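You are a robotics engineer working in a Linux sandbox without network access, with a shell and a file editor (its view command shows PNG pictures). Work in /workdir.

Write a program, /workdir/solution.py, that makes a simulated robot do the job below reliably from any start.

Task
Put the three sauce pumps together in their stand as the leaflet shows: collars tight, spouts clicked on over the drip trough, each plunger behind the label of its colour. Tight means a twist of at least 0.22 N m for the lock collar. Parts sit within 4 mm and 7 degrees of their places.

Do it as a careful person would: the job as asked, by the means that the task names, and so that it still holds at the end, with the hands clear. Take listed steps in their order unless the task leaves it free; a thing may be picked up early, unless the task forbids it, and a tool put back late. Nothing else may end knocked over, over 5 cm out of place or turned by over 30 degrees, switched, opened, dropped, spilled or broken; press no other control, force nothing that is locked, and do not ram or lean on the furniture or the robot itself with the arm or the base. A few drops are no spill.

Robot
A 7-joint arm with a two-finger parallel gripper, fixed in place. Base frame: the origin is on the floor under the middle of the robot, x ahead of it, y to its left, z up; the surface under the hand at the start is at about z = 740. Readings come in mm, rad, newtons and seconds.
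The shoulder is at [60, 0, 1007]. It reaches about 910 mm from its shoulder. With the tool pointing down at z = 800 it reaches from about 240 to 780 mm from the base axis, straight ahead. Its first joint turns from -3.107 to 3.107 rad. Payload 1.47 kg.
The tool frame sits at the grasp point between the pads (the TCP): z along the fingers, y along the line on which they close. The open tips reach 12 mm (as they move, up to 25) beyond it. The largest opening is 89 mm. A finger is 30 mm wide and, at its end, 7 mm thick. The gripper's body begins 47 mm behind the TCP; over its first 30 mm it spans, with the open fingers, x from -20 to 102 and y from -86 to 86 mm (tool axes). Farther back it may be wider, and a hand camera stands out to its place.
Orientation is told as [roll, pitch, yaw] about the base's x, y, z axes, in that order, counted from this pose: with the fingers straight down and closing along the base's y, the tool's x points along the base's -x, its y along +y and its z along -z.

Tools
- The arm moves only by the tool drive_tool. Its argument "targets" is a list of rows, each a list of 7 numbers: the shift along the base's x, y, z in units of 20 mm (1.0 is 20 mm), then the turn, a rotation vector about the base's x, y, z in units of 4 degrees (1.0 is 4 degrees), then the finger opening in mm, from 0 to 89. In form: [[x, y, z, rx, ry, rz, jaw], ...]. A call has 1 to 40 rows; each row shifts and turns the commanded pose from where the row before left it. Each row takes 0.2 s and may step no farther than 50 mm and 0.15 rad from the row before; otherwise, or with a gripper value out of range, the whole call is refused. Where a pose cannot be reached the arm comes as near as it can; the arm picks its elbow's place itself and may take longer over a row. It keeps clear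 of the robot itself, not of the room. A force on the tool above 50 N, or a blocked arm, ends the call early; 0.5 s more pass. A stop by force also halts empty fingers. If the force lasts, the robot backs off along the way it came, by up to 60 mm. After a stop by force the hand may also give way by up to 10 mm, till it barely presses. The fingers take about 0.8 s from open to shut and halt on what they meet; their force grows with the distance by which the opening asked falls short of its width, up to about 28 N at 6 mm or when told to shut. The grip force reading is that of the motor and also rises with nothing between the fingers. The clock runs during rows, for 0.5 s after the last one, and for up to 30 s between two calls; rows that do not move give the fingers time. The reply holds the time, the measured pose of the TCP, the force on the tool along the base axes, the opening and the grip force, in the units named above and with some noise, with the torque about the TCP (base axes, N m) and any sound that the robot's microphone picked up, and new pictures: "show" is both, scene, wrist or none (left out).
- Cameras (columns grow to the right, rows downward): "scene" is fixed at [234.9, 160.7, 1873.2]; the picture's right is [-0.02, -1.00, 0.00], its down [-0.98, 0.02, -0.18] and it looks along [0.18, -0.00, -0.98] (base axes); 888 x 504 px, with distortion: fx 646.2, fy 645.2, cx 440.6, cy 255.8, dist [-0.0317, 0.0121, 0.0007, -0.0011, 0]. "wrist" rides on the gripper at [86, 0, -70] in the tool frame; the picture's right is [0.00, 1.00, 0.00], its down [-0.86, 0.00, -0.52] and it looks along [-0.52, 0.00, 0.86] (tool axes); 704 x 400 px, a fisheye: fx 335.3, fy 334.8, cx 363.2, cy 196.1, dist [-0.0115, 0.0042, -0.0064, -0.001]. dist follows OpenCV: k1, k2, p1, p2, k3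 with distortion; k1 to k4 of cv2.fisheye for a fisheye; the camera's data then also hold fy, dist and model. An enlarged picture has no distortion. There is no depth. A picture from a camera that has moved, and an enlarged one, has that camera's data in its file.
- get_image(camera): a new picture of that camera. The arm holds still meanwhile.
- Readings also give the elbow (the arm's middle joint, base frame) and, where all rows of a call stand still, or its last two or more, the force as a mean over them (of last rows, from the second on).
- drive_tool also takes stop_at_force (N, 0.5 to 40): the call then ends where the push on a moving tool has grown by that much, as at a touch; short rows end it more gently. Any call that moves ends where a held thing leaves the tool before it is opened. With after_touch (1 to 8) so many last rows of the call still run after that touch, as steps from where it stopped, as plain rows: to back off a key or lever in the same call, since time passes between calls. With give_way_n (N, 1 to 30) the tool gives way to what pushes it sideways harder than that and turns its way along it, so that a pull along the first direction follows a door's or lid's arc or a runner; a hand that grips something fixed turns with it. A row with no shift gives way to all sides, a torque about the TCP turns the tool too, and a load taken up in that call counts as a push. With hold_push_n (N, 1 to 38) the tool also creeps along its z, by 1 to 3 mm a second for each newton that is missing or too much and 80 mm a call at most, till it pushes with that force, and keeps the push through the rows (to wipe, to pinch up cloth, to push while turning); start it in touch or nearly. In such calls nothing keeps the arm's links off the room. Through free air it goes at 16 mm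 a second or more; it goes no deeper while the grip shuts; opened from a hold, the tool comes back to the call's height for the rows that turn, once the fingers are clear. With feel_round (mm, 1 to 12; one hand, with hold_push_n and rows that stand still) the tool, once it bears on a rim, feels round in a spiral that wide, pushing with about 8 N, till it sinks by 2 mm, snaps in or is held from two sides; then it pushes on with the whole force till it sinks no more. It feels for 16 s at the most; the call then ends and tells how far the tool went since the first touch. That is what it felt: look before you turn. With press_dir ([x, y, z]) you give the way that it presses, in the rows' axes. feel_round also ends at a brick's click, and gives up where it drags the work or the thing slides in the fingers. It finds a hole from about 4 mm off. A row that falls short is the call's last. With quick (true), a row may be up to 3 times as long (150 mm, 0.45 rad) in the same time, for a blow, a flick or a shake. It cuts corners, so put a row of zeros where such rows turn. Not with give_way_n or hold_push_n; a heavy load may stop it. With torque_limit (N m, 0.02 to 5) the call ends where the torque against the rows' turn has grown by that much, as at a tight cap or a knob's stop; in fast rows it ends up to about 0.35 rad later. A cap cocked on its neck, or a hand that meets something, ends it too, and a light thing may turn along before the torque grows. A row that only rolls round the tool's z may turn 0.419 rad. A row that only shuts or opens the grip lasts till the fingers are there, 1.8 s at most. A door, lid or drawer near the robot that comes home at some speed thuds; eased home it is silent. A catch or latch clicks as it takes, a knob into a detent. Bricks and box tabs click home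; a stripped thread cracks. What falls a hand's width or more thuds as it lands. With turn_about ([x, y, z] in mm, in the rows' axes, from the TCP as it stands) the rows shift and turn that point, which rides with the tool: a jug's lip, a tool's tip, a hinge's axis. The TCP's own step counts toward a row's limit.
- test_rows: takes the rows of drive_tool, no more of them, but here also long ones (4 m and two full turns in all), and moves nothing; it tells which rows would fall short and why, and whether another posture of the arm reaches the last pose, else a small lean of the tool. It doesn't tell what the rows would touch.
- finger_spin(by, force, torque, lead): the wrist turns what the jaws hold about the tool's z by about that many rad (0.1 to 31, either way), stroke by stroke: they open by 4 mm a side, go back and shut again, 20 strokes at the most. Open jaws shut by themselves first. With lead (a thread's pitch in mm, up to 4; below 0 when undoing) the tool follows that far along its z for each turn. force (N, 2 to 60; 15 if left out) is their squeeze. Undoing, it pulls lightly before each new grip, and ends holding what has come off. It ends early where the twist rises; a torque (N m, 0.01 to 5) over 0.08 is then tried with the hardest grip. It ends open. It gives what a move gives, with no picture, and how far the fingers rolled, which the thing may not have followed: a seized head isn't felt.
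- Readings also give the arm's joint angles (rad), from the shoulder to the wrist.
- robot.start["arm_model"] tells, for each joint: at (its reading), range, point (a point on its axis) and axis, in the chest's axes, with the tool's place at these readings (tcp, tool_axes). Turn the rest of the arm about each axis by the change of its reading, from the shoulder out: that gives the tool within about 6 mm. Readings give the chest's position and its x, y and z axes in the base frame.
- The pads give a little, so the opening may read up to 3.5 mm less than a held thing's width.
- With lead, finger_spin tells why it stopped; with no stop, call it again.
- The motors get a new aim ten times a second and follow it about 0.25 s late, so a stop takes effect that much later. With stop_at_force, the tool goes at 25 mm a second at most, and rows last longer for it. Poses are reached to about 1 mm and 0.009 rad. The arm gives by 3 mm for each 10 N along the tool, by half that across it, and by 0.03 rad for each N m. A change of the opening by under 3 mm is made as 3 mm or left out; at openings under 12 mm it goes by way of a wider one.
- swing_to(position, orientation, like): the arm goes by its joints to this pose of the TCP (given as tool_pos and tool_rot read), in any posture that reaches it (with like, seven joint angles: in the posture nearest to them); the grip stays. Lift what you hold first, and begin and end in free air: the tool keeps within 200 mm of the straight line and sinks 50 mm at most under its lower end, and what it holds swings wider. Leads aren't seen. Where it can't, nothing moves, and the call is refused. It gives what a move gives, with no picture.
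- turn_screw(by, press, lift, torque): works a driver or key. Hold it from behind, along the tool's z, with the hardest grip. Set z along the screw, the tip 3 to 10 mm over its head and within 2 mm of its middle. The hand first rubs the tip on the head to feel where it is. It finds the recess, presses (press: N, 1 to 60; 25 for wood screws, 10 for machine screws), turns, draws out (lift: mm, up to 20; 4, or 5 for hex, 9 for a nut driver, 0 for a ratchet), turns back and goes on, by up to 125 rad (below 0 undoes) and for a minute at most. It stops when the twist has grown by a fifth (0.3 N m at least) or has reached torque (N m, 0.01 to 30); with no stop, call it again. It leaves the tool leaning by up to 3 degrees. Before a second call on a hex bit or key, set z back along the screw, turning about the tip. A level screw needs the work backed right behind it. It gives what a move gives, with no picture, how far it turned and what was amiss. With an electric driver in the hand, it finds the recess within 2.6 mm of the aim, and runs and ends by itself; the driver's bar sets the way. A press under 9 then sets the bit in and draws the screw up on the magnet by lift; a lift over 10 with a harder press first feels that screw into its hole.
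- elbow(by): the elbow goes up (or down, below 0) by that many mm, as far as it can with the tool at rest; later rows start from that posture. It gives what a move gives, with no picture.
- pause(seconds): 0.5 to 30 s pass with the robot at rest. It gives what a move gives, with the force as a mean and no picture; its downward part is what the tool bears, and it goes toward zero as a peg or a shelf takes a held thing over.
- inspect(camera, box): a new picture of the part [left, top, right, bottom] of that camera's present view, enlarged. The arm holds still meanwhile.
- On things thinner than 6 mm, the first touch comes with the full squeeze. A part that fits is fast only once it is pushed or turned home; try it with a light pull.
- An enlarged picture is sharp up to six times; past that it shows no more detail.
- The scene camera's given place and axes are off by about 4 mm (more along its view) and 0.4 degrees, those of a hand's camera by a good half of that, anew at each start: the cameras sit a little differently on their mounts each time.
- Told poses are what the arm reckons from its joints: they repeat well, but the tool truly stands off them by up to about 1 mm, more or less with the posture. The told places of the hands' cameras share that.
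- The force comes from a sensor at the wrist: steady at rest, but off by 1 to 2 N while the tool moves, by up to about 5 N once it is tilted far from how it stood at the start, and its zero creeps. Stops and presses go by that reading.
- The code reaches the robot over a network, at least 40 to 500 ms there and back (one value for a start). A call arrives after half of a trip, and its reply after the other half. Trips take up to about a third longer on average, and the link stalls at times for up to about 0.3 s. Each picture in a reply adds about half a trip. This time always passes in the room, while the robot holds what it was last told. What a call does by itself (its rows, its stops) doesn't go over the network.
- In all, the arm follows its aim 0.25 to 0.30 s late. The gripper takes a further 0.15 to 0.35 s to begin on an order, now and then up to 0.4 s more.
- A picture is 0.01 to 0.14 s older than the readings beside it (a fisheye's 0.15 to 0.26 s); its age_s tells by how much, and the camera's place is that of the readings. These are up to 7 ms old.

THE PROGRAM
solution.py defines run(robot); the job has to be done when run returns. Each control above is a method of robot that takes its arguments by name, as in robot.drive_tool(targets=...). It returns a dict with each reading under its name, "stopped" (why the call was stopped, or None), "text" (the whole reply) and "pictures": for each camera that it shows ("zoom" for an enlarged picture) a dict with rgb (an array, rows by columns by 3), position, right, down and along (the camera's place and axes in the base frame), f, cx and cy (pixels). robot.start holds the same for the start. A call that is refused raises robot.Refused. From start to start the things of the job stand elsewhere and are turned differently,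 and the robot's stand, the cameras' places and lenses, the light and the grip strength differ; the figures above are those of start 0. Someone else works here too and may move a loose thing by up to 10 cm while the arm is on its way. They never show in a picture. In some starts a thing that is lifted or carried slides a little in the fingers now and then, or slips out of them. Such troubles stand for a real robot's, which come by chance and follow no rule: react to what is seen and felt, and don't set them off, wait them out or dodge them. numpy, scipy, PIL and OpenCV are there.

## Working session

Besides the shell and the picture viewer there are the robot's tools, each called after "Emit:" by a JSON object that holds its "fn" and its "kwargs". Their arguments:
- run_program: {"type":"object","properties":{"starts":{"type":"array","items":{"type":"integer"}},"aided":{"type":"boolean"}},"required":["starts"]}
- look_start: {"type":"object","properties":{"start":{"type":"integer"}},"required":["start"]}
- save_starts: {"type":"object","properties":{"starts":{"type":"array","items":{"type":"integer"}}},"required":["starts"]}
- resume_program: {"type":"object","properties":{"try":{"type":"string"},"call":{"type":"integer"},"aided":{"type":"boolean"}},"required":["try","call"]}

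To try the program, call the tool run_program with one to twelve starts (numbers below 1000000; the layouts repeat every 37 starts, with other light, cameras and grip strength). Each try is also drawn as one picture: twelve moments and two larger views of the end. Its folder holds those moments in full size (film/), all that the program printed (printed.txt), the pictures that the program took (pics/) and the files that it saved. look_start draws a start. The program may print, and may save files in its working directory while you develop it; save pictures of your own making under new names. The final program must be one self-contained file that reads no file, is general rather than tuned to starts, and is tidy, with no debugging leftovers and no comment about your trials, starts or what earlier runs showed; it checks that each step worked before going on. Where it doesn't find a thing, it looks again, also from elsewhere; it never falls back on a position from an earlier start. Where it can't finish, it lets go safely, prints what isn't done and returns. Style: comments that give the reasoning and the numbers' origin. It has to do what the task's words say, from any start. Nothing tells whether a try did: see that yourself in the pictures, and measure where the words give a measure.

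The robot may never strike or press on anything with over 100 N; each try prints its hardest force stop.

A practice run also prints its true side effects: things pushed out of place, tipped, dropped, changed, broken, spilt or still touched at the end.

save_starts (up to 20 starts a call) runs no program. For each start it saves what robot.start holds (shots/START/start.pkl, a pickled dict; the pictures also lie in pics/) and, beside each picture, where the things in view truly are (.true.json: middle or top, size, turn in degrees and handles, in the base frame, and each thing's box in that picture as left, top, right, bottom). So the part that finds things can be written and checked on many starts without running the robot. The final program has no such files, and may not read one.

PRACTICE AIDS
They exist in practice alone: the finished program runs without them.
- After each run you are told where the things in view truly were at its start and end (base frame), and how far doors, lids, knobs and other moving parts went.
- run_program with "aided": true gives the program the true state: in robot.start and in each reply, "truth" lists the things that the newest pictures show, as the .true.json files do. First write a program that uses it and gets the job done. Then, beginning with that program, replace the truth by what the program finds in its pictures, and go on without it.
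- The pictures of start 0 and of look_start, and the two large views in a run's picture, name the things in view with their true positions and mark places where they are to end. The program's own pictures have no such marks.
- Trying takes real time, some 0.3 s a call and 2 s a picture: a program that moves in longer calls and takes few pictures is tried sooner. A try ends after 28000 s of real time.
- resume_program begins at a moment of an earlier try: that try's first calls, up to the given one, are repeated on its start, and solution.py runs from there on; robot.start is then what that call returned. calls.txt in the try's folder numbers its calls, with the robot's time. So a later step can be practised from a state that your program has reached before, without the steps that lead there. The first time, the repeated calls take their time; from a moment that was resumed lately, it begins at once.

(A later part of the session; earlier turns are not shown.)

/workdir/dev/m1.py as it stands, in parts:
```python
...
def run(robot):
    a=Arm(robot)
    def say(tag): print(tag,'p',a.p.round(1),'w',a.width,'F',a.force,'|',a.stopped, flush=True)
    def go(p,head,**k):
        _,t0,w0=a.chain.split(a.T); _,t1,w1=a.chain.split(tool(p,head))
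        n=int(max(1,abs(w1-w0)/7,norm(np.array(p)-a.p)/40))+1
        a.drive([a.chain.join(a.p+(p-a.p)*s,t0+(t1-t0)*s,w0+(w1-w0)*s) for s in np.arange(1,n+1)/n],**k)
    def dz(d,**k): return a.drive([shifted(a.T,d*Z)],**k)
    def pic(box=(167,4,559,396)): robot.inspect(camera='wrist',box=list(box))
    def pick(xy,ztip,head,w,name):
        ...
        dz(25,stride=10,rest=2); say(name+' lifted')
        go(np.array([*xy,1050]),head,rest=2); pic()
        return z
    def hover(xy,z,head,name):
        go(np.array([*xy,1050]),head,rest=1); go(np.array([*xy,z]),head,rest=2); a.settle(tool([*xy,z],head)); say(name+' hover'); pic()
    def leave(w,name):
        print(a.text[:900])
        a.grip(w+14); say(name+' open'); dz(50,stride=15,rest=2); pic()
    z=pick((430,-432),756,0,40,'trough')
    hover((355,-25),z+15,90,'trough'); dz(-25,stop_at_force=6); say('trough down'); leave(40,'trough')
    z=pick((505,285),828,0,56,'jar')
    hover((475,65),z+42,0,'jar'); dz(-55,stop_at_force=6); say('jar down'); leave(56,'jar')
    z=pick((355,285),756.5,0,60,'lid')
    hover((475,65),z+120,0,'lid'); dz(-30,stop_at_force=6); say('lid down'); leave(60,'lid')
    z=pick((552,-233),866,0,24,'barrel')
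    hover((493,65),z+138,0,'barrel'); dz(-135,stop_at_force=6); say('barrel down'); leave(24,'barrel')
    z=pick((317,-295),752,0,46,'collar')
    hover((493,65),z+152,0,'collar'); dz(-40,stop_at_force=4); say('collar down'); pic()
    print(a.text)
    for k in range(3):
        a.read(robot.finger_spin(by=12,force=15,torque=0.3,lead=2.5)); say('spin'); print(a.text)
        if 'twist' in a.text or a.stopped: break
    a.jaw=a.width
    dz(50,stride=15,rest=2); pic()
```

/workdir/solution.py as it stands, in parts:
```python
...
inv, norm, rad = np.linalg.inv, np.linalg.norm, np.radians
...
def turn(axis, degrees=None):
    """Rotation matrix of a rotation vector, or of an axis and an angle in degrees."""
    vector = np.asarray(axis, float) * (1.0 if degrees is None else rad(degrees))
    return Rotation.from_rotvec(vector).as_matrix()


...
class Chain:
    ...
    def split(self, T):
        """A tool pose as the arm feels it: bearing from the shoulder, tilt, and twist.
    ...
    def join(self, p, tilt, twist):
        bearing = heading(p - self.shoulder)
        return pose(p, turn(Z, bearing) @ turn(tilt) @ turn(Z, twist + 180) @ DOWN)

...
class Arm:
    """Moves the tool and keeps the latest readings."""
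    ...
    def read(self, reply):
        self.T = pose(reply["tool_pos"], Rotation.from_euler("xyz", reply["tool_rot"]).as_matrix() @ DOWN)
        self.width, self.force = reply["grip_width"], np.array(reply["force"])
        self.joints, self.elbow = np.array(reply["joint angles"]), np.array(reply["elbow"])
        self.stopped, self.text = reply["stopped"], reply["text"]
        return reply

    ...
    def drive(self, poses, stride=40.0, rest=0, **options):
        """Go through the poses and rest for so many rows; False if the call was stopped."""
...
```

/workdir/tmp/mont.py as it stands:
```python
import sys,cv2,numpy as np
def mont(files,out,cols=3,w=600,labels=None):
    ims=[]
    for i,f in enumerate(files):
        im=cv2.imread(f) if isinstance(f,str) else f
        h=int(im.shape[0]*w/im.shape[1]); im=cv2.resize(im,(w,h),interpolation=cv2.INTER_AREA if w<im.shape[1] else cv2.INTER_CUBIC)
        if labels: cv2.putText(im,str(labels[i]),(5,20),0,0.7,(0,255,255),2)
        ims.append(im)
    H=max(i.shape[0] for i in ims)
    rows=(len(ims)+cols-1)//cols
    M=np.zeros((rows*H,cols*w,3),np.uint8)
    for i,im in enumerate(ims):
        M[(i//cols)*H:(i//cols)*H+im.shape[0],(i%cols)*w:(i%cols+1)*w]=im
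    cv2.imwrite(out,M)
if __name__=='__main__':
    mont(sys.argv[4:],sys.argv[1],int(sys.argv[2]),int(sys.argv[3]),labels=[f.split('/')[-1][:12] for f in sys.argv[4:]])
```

```bash
cd /workdir && grep -v -E '^(t:|tool_|force|wrist|grip|joint|elbow|chest|stopped)' runs/010_start9/printed.txt | cut -c1-150 | head -30; python3 tmp/mont.py tmp/m1.png 5 360 $(ls runs/010_start9/pics/*zoom.png)
```

```text
trough at p [ 430.3 -432.2  780.3] w 61.9 F [-0.2 -0.1  0.2] | None
trough grip p [ 430.6 -432.3  780.4] w 39.9 F [ 0.5 -0.4  0.4] | None
trough lifted p [ 430.5 -432.4  805.2] w 39.9 F [ 0.   0.2 -0.8] | None
trough hover p [354.7 -25.3 794.7] w 39.9 F [ 0.1  0.2 -0.8] | None
trough down p [355.  -25.2 780.6] w 39.9 F [ 0.4 -0.3 -0.1] | stopped in row 1: the force on the tool changed by as much as was asked; the commanded p
trough open p [355.  -25.2 780.6] w 53.9 F [ 0.2 -0.1  0. ] | None
jar at p [505.  285.  849.2] w 78.0 F [-0.1 -0.1  0. ] | None
jar grip p [505.  284.9 849.3] w 56.0 F [-0.1  0.1  0.2] | None
jar lifted p [504.9 284.7 874.3] w 56.0 F [ 0.   0.2 -1.5] | None
jar hover p [475.1  64.1 891.2] w 0.0 F [-0.1  0.1  0. ] | None
jar down p [474.7  64.5 836.7] w 0.0 F [-0.2  0.1  0.2] | None
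jar open p [474.7  64.5 836.7] w 70.0 F [-0.1  0.3 -0.3] | None
lid at p [358.5 287.  783.8] w 81.9 F [ 0.7 -1.5 12.5] | None
lid grip p [358.5 289.9 786.5] w 47.2 F [-1.7  1.6 19.4] | None
lid lifted p [355.  286.2 801.9] w 47.2 F [-0.1  0.  -0.8] | None
lid hover p [475.3  65.4 897.1] w 46.5 F [-0.1  0.1 -0.6] | None
lid down p [475.   65.2 867.6] w 46.5 F [ 0.  -0.1 -0.7] | None
lid open p [475.   65.2 867.6] w 74.5 F [0. 0. 0.] | None
barrel at p [ 552.  -234.1  891.4] w 46.5 F [ 0.  -0.1  0.2] | None
barrel grip p [ 552.  -234.   891.5] w 24.1 F [0.  0.1 0.2] | None
barrel lifted p [ 552.9 -233.2  916.1] w 24.1 F [ 0.  -0.1 -0.6] | None
barrel hover p [ 493.    65.  1028.9] w 24.1 F [-0.3  0.1 -0.6] | None
barrel down p [493.3  64.8 910.1] w 23.4 F [ 0.   0.2 -0.6] | stopped in row 4: the force on the tool changed by as much as was asked; the commanded p
barrel open p [493.2  64.7 910.5] w 37.4 F [ 0.1  0.  -0.1] | None
collar at p [ 317.3 -294.7  775.7] w 68.2 F [-0.3  0.8  2.8] | None
collar grip p [ 317.3 -295.2  776.7] w 45.5 F [0.1 0.4 4.4] | None
collar lifted p [ 316.7 -294.9  800.2] w 34.6 F [ 0.   0.4 -0.2] | stopped in row 5: the held thing left the tool; the commanded pose is now the measu
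collar hover p [492.7  64.7 927.5] w 0.0 F [0.1 0.3 0.1] | None
collar down p [492.7  65.1 886.9] w 0.0 F [-0.1 -0.2 -0.2] | None
spin p [492.9  65.  887.3] w 0.0 F [-0.2  0.2  0.1] | the jaws are shut, and hold nothing
```

View /workdir/tmp/m1.png

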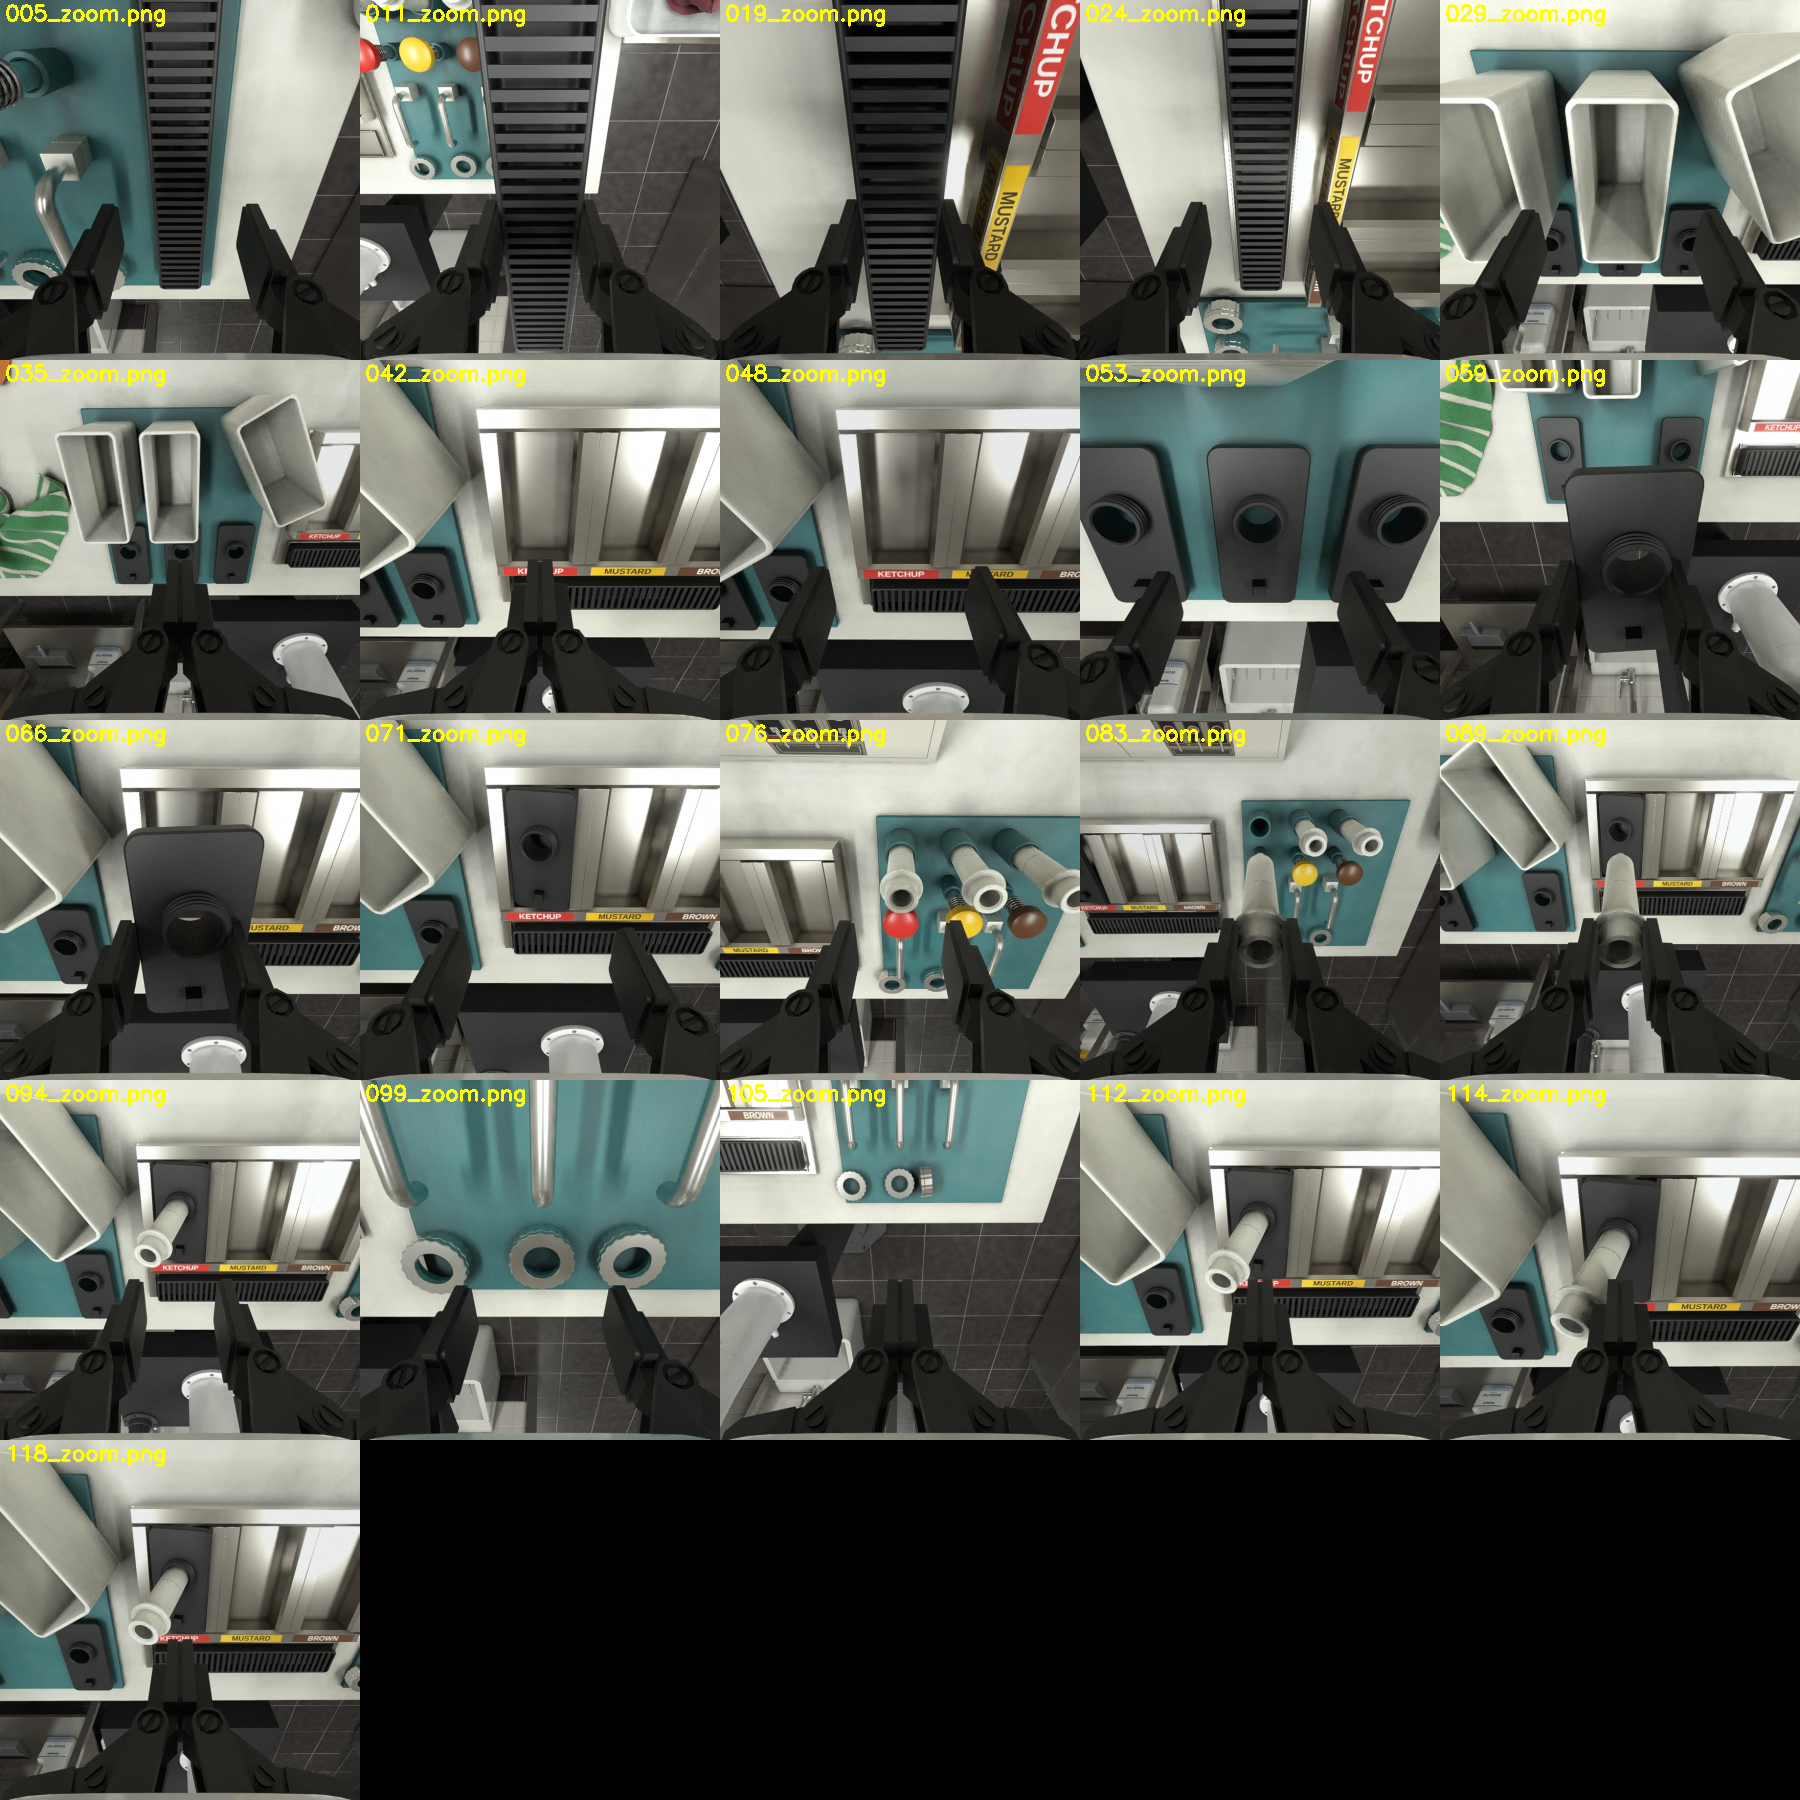

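```bash
cd /workdir; sed -n 1,200p runs/010_start9/calls.txt | cut -c1-210 | sed -n 18,60p; ls -la --time-style=full-iso runs/010_start9/pics | sed -n '4p;$p'; ls -la --time-style=full-iso solution.py
```

```text
18 33.0 s drive_tool
19 33.1 s inspect
20 35.0 s drive_tool
21 39.7 s drive_tool
22 41.3 s drive_tool
23 41.4 s inspect
24 43.1 s drive_tool
25 44.9 s drive_tool
26 46.6 s drive_tool
27 48.2 s drive_tool
28 48.3 s inspect
29 50.4 s drive_tool
30 52.2 s drive_tool
31 53.3 s drive_tool
32 54.3 s drive_tool
33 55.3 s drive_tool
34 55.4 s inspect
35 58.3 s drive_tool
36 60.3 s drive_tool
37 62.2 s drive_tool
38 62.3 s inspect
39 64.0 s drive_tool
40 66.2 s drive_tool
41 68.2 s drive_tool
42 68.3 s inspect
43 70.0 s drive_tool
44 72.0 s drive_tool
45 73.7 s drive_tool
46 76.1 s drive_tool
47 76.2 s inspect
48 78.7 s drive_tool
49 80.5 s drive_tool
50 81.5 s drive_tool
51 82.6 s drive_tool
52 83.6 s drive_tool
53 83.7 s inspect
54 85.6 s drive_tool
55 87.4 s drive_tool
56 89.4 s drive_tool
57 89.5 s inspect
58 91.0 s drive_tool
59 93.4 s drive_tool
60 94.8 s drive_tool
-rw-r--r-- 1 agent agent    276 1970-01-01 00:00:00.000000000 +0000 000_scene.json
-rw-r--r-- 1 agent agent 657538 1970-01-01 00:00:00.000000000 +0000 118_zoom.png
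-rw-r--r-- 1 agent agent 27569 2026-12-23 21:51:51.028847272 +0000 solution.py
```

View /workdir/runs/010_start9/pics/059_zoom.png

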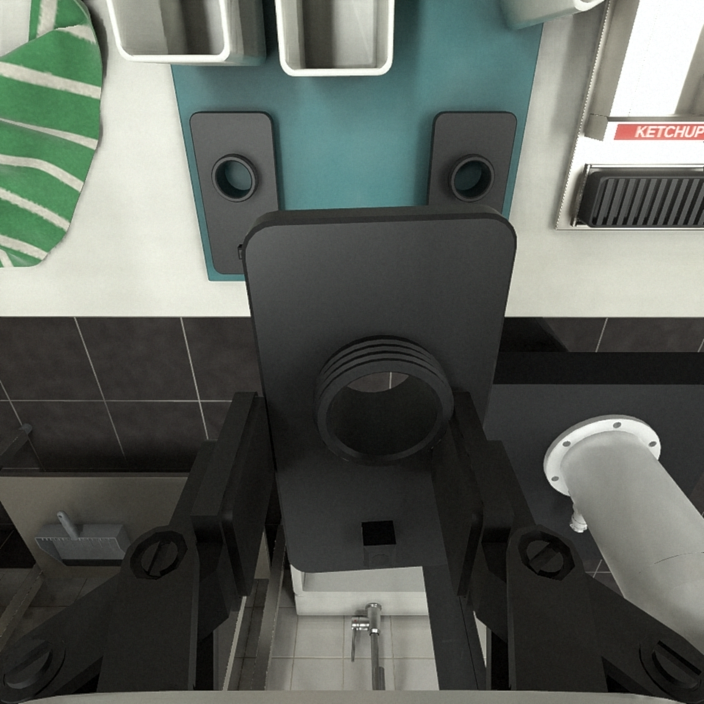

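```bash
cd /workdir && python3 - <<'EOF'
s=open('dev/m1.py').read()
i=s.index("    z=pick((430,-432)")
s=s[:i]+'''    z=pick((505,285),828,0,56,'jar')
    hover((475,65),z+42,0,'jar'); dz(-55,stop_at_force=6); say('jar down'); leave(56,'jar')
    z=pick((355,285),756.5,0,60,'lid')
    hover((475,65),z+120,0,'lid'); dz(-30,stop_at_force=6); say('lid down'); leave(60,'lid')
    z=pick((552,-233),866,0,24,'barrel')
    hover((493,65),z+138,0,'barrel'); dz(-135,stop_at_force=6); say('barrel down'); leave(24,'barrel')
    z=pick((317,-295),752,90,46,'collar')
    hover((493,65),z+152,0,'collar'); dz(-40,stop_at_force=4); say('collar down'); pic()
    for k in range(3):
        a.read(robot.finger_spin(by=12,force=15,torque=0.3,lead=2.5)); say('spin'); print(a.text)
        if a.stopped: break
    a.jaw=a.width
    dz(50,stride=15,rest=2); pic()
    z=pick((443,-295),756,0,20,'spout')
    hover((435,65),z+135,0,'spout'); dz(-30,stop_at_force=4); say('spout down'); pic()
    for f in (8,8,8):
        dz(-10,stop_at_force=f); say('push'); print(a.text[-300:])
    leave(20,'spout')
    z=pick((498,-233),826,0,33,'plunger')
    hover((493,65),z+152,0,'plunger'); dz(-70,stop_at_force=4); say('plunger down'); pic()
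    for f in (4,4,4):
        dz(-10,stop_at_force=f); say('push'); print(a.text[-300:])
    leave(33,'plunger')
    for h in (0,60,120):
        go(np.array([475,65,1000.])-turn(Z,h)@[0,0,0],h,rest=2); pic()
'''
s=s.replace("        print(a.text[:900])\n","")
s=s.replace("a.drive([a.chain.join(a.p+(p-a.p)*s,t0+(t1-t0)*s,w0+(w1-w0)*s) for s in np.arange(1,n+1)/n],**k)","if not a.drive([a.chain.join(a.p+(p-a.p)*s,t0+(t1-t0)*s,w0+(w1-w0)*s) for s in np.arange(1,n+1)/n],**k): say('STOP')")
s=s.replace("'|',a.stopped,","'|',(a.stopped or '')[:60],[l for l in a.text.split('\\n') if 'sound' in l or 'heard' in l],")
open('dev/m1.py','w').write(s)
EOF
cat src/*.py dev/m1.py > solution.py
```

```text
(no output)
```

Emit:
{"fn": "run_program", "kwargs": {"starts": [46], "aided": true}}

```text
start 46: the program ran to its end; ended at 249 s after 130 calls; force stops 0; side effects: none; picture: runs/011_start46/film.png
truly, at the start (base frame, mm): sauce stand middle [440.0, -25.0, 759.0], turned -90.0 degrees; sauce jar middle [505.0, 373.0, 803.0], turned -90.0 degrees; sauce jar middle [505.0, 285.0, 803.0], turned -90.0 degrees; sauce jar middle [529.0, 184.0, 803.0], turned -60.0 degrees; pump lid middle [355.0, 285.0, 761.0], turned -90.0 degrees; pump lid middle [355.0, 373.0, 761.0], turned -90.0 degrees; pump barrel middle [552.0, -233.0, 812.0], turned -90.0 degrees; red plunger middle [498.0, -233.0, 794.0], turned -90.0 degrees; pump barrel middle [552.0, -295.0, 812.0], turned -90.0 degrees; yellow plunger middle [498.0, -295.0, 794.0], turned -90.0 degrees; pump lid middle [355.0, 197.0, 761.0], turned -90.0 degrees; pump barrel middle [552.0, -357.0, 812.0], turned -90.0 degrees; brown plunger middle [498.0, -357.0, 794.0], turned -90.0 degrees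; drip trough middle [430.0, -432.0, 758.0], turned 0.0 degrees; lock collar middle [312.0, -220.0, 756.0], turned -56.0 degrees; pump spout middle [409.0, -233.0, 776.0], turned -90.0 degrees
truly, at the end (base frame, mm): sauce stand middle [440.0, -25.0, 759.0], turned -90.0 degrees; sauce jar middle [505.0, 373.0, 803.0], turned -90.0 degrees; sauce jar middle [477.0, 65.0, 803.0], turned -91.0 degrees; sauce jar middle [529.0, 184.0, 803.0], turned -60.0 degrees; pump lid middle [476.0, 65.0, 864.0], turned -91.0 degrees; pump lid middle [355.0, 373.0, 761.0], turned -90.0 degrees; pump barrel middle [495.0, 65.0, 830.0], turned -89.0 degrees; red plunger middle [494.0, 65.0, 891.0], turned -90.0 degrees; pump barrel middle [555.0, -294.0, 813.0], turned -90.0 degrees; yellow plunger middle [498.0, -294.0, 794.0], turned -90.0 degrees; pump lid middle [355.0, 197.0, 761.0], turned -90.0 degrees; pump barrel middle [552.0, -356.0, 812.0], turned -90.0 degrees; brown plunger middle [498.0, -356.0, 794.0], turned -90.0 degrees; drip trough middle [430.0, -431.0, 758.0], turned 0.0 degrees; lock collar middle [312.0, -219.0, 756.0], turned -56.0 degrees; pump spout middle [410.0, -232.0, 776.0], turned -90.0 degrees
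t the tool's z of: [2.967, -3.316]
chest position: [0.0, 0.0, 1007.0]
chest axes: [[1.0, 0.0, 0.0], [0.0, 1.0, 0.0], [0.0, 0.0, 1.0]]
heard: snap
stopped in row 1: the force on the tool changed by as much as was asked; the commanded pose now lies on the row's line, as far along as the tool got
push p [434.5  65.2 900.7] w 20.0 F [-0.6  0.2  0.3] | stopped in row 1: the force on the tool changed by as much a []
 allow a turn about the tool's z of: [2.967, -3.316]
chest position: [0.0, 0.0, 1007.0]
chest axes: [[1.0, 0.0, 0.0], [0.0, 1.0, 0.0], [0.0, 0.0, 1.0]]
stopped in row 1: the force on the tool changed by as much as was asked; the commanded pose now lies on the row's line, as far along as the tool got
spout open p [434.6  65.1 900.7] w 34.0 F [ 0.1  0.3 -0.2] |  []
plunger at p [ 498.1 -232.8  850.8] w 55.2 F [ 0.2  0.2 -0.2] |  []
plunger grip p [ 498.1 -232.9  851. ] w 34.0 F [0.2 0.3 0.2] |  []
plunger lifted p [ 498.9 -233.   875.7] w 34.0 F [ 0.1  0.3 -0.6] |  []
plunger hover p [ 493.2   64.7 1001.8] w 34.0 F [ 0.1  0.4 -0.5] |  []
plunger down p [493.8  64.8 947.7] w 34.0 F [-0.1  0.5  0.2] | stopped in row 2: the force on the tool changed by as much a []
push p [494.1  64.7 947.7] w 34.0 F [0.1 0.3 0.2] | stopped in row 1: the force on the tool changed by as much a []
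 allow a turn about the tool's z of: [2.967, -3.142]
chest position: [0.0, 0.0, 1007.0]
chest axes: [[1.0, 0.0, 0.0], [0.0, 1.0, 0.0], [0.0, 0.0, 1.0]]
stopped in row 1: the force on the tool changed by as much as was asked; the commanded pose now lies on the row's line, as far along as the tool got
push p [493.9  64.8 947.7] w 34.0 F [0.2 0.4 0.2] | stopped in row 1: the force on the tool changed by as much a []
 allow a turn about the tool's z of: [2.967, -3.142]
chest position: [0.0, 0.0, 1007.0]
chest axes: [[1.0, 0.0, 0.0], [0.0, 1.0, 0.0], [0.0, 0.0, 1.0]]
stopped in row 1: the force on the tool changed by as much as was asked; the commanded pose now lies on the row's line, as far along as the tool got
push p [494.   64.8 947.7] w 34.0 F [0.2 0.3 0.4] | stopped in row 1: the force on the tool changed by as much a []
 allow a turn about the tool's z of: [2.967, -3.142]
chest position: [0.0, 0.0, 1007.0]
chest axes: [[1.0, 0.0, 0.0], [0.0, 1.0, 0.0], [0.0, 0.0, 1.0]]
stopped in row 1: the force on the tool changed by as much as was asked; the commanded pose now lies on the row's line, as far along as the tool got
plunger open p [494.   64.8 947.7] w 46.4 F [0.2 0.4 0. ] |  []
```

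```bash
cd /workdir; R=$(ls -d runs/* | tail -1); grep -v -E '^(t:|tool_|force|wrist|grip|joint|elbow|chest|stopped| |\[|[0-9-])' $R/printed.txt | cut -c1-170 | head -50; python3 tmp/mont.py tmp/m1.png 6 310 $(ls $R/pics/*zoom.png)
```

```text
jar at p [504.7 285.3 850.5] w 78.0 F [-0.1  0.1 -0.2] |  []
jar grip p [504.7 285.1 850.6] w 56.0 F [-0.1  0.   0. ] |  []
jar lifted p [505.3 285.3 875.4] w 56.0 F [ 0.   0.  -1.5] |  []
jar hover p [475.1  65.7 891.8] w 56.0 F [ 0.   0.  -1.2] |  []
jar down p [475.2  65.7 853.9] w 56.0 F [0.  0.3 0.3] | stopped in row 2: the force on the tool changed by as much a []
jar open p [475.2  65.7 854. ] w 70.4 F [0.  0.1 0. ] |  []
lid at p [355.3 285.1 776.9] w 82.4 F [0.  0.1 0. ] |  []
lid grip p [355.3 285.1 777.1] w 60.0 F [0.  0.1 0. ] |  []
lid lifted p [355.2 285.4 802.1] w 60.0 F [ 0.   0.  -0.8] |  []
lid hover p [475.2  64.1 897.7] w 60.0 F [ 0.1  0.1 -0.8] |  []
lid down p [474.5  64.8 880.1] w 60.0 F [0.3 0.1 0.6] | stopped in row 1: the force on the tool changed by as much a []
lid open p [475.   64.5 880.2] w 73.6 F [0.  0.1 0. ] |  []
barrel at p [ 552.2 -232.4  891.5] w 45.6 F [ 0.2  0.  -0.2] |  []
barrel grip p [ 552.1 -232.4  891.6] w 24.0 F [ 0.2  0.1 -0.2] |  []
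barrel lifted p [ 552.1 -232.8  916.4] w 24.0 F [ 0.2  0.  -0.6] |  []
barrel hover p [ 492.7   64.4 1029.2] w 24.0 F [ 0.1  0.1 -0.5] |  []
barrel down p [493.1  65.1 909.3] w 24.0 F [-0.1  0.3  0.7] | stopped in row 4: the force on the tool changed by as much a []
barrel open p [492.8  64.4 909. ] w 38.0 F [0.2 0.2 0. ] |  []
collar at p [ 316.5 -294.7  774.4] w 68.0 F [0.  0.1 0. ] |  []
collar grip p [ 316.4 -295.1  774.6] w 45.6 F [0.4 0.3 0. ] |  []
collar lifted p [ 316.2 -295.1  799.5] w 45.6 F [ 0.   0.1 -0.8] |  []
collar hover p [493.1  65.5 927.5] w 45.6 F [ 0.2  0.2 -0.9] |  []
collar down p [493.9  65.9 902.8] w 45.6 F [0.1 0.2 0. ] | stopped in row 1: the force on the tool changed by as much a []
spin p [493.1  65.9 898.3] w 68.0 F [ 0.1  0.4 -0.1] |  []
mean force: [0.11, 0.37, -0.13]
fingers rolled: 12.008
strokes: 6
spin p [493.4  65.  898.7] w 68.8 F [0.1 0.2 0. ] | the twist at the wrist rose to the torque asked for []
mean force: [0.0, 0.15, -0.05]
fingers rolled: 0.82
strokes: 2
spout at p [ 442.  -296.5  783.2] w 41.6 F [-3.   0.2  4.2] |  []
spout grip p [ 442.5 -295.6  783.4] w 20.0 F [-4.1  1.1  5.3] |  []
spout lifted p [ 443.2 -295.3  806.5] w 20.0 F [ 0.1  0.2 -0.4] |  []
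spout hover p [434.8  64.7 915.8] w 20.0 F [ 0.1  0.3 -0.4] |  []
spout down p [434.2  65.  902.1] w 20.0 F [0.  0.6 1. ] | stopped in row 1: the force on the tool changed by as much a []
push p [434.6  65.1 902.1] w 20.0 F [-0.1  0.4  1.2] | stopped in row 1: the force on the tool changed by as much a []
push p [434.4  65.  901.1] w 20.0 F [-0.8  0.2 -0.3] | stopped in row 1: the force on the tool changed by as much a ['heard: snap']
n about the tool's z of: [2.967, -3.316]
heard: snap
push p [434.5  65.2 900.7] w 20.0 F [-0.6  0.2  0.3] | stopped in row 1: the force on the tool changed by as much a []
spout open p [434.6  65.1 900.7] w 34.0 F [ 0.1  0.3 -0.2] |  []
plunger at p [ 498.1 -232.8  850.8] w 55.2 F [ 0.2  0.2 -0.2] |  []
plunger grip p [ 498.1 -232.9  851. ] w 34.0 F [0.2 0.3 0.2] |  []
plunger lifted p [ 498.9 -233.   875.7] w 34.0 F [ 0.1  0.3 -0.6] |  []
plunger hover p [ 493.2   64.7 1001.8] w 34.0 F [ 0.1  0.4 -0.5] |  []
plunger down p [493.8  64.8 947.7] w 34.0 F [-0.1  0.5  0.2] | stopped in row 2: the force on the tool changed by as much a []
push p [494.1  64.7 947.7] w 34.0 F [0.1 0.3 0.2] | stopped in row 1: the force on the tool changed by as much a []
push p [493.9  64.8 947.7] w 34.0 F [0.2 0.4 0.2] | stopped in row 1: the force on the tool changed by as much a []
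push p [494.   64.8 947.7] w 34.0 F [0.2 0.3 0.4] | stopped in row 1: the force on the tool changed by as much a []
```

View /workdir/tmp/m1.png

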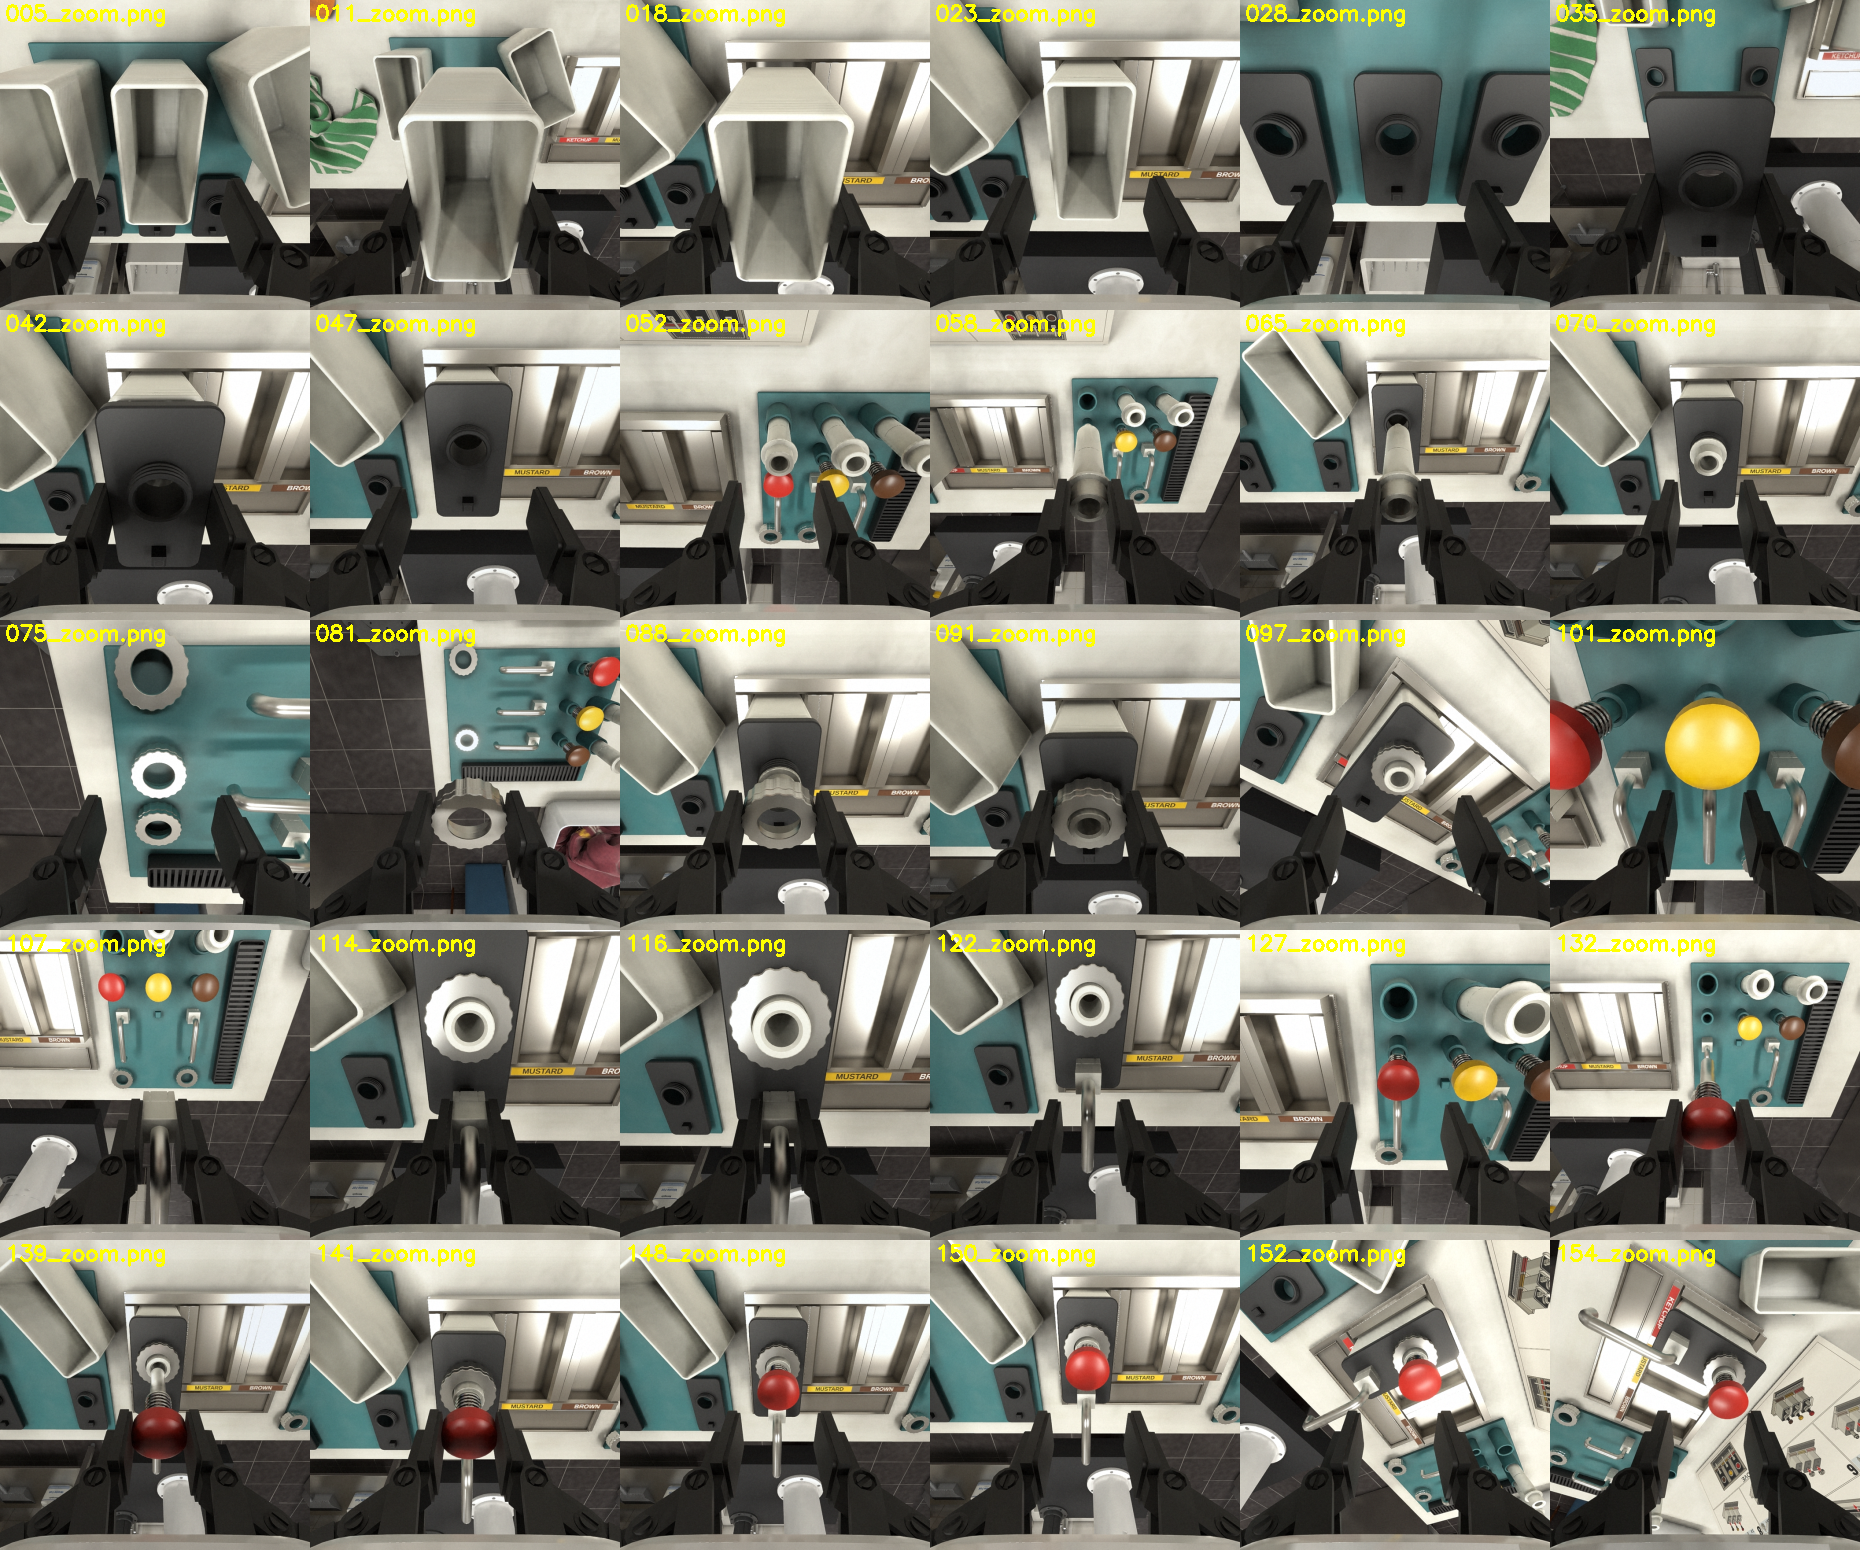

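```bash
cd /workdir && cat > dev/s1.py <<'EOF'

def run(robot):
    a=Arm(robot)
    def go(p,t1,w1,**k):
        _,t0,w0=a.chain.split(a.T)
        if abs(w0)>120: w0=-np.sign(a.joints[6])*abs(w0) if w0*a.joints[6]>0 and abs(w0)>175 else w0
        p=np.array(p,float);t1=np.array(t1,float)
        n=int(max(1,abs(w1-w0)/6,norm(p-a.p)/45,norm(t1-t0)/.1))+1
        if not a.drive([a.chain.join(a.p+(p-a.p)*s,t0+(t1-t0)*s,w0+(w1-w0)*s) for s in np.arange(1,n+1)/n],stride=48,**k): print('STOP',a.stopped)
    def pic(box=(167,0,559,392)): robot.inspect(camera='wrist',box=list(box))
    st=[t for t in robot.start['truth'] if t['name']=='sauce stand'] if isinstance(robot.start['truth'],list) else [t for t in robot.start['truth']['things'] if t['name']=='sauce stand']
    b0=a.chain.split(a.T)[0]
    bs=[-50,-22,6,34,62,90]
    if b0>20: bs=bs[::-1]
    for b in bs:
        p=a.chain.shoulder+turn(Z,b)@[542,0,0]; p[2]=1196
        go(p,[0,-rad(31),0],0,rest=1); pic()
    c=np.array(st[0]['centre'])
    for w in (0,100,-100):
        go([c[0],c[1],1000],[0,0,0],w,rest=1); pic()
    print(a.joints)
EOF
cat src/*.py dev/s1.py > solution.py
```

```text
(no output)
```

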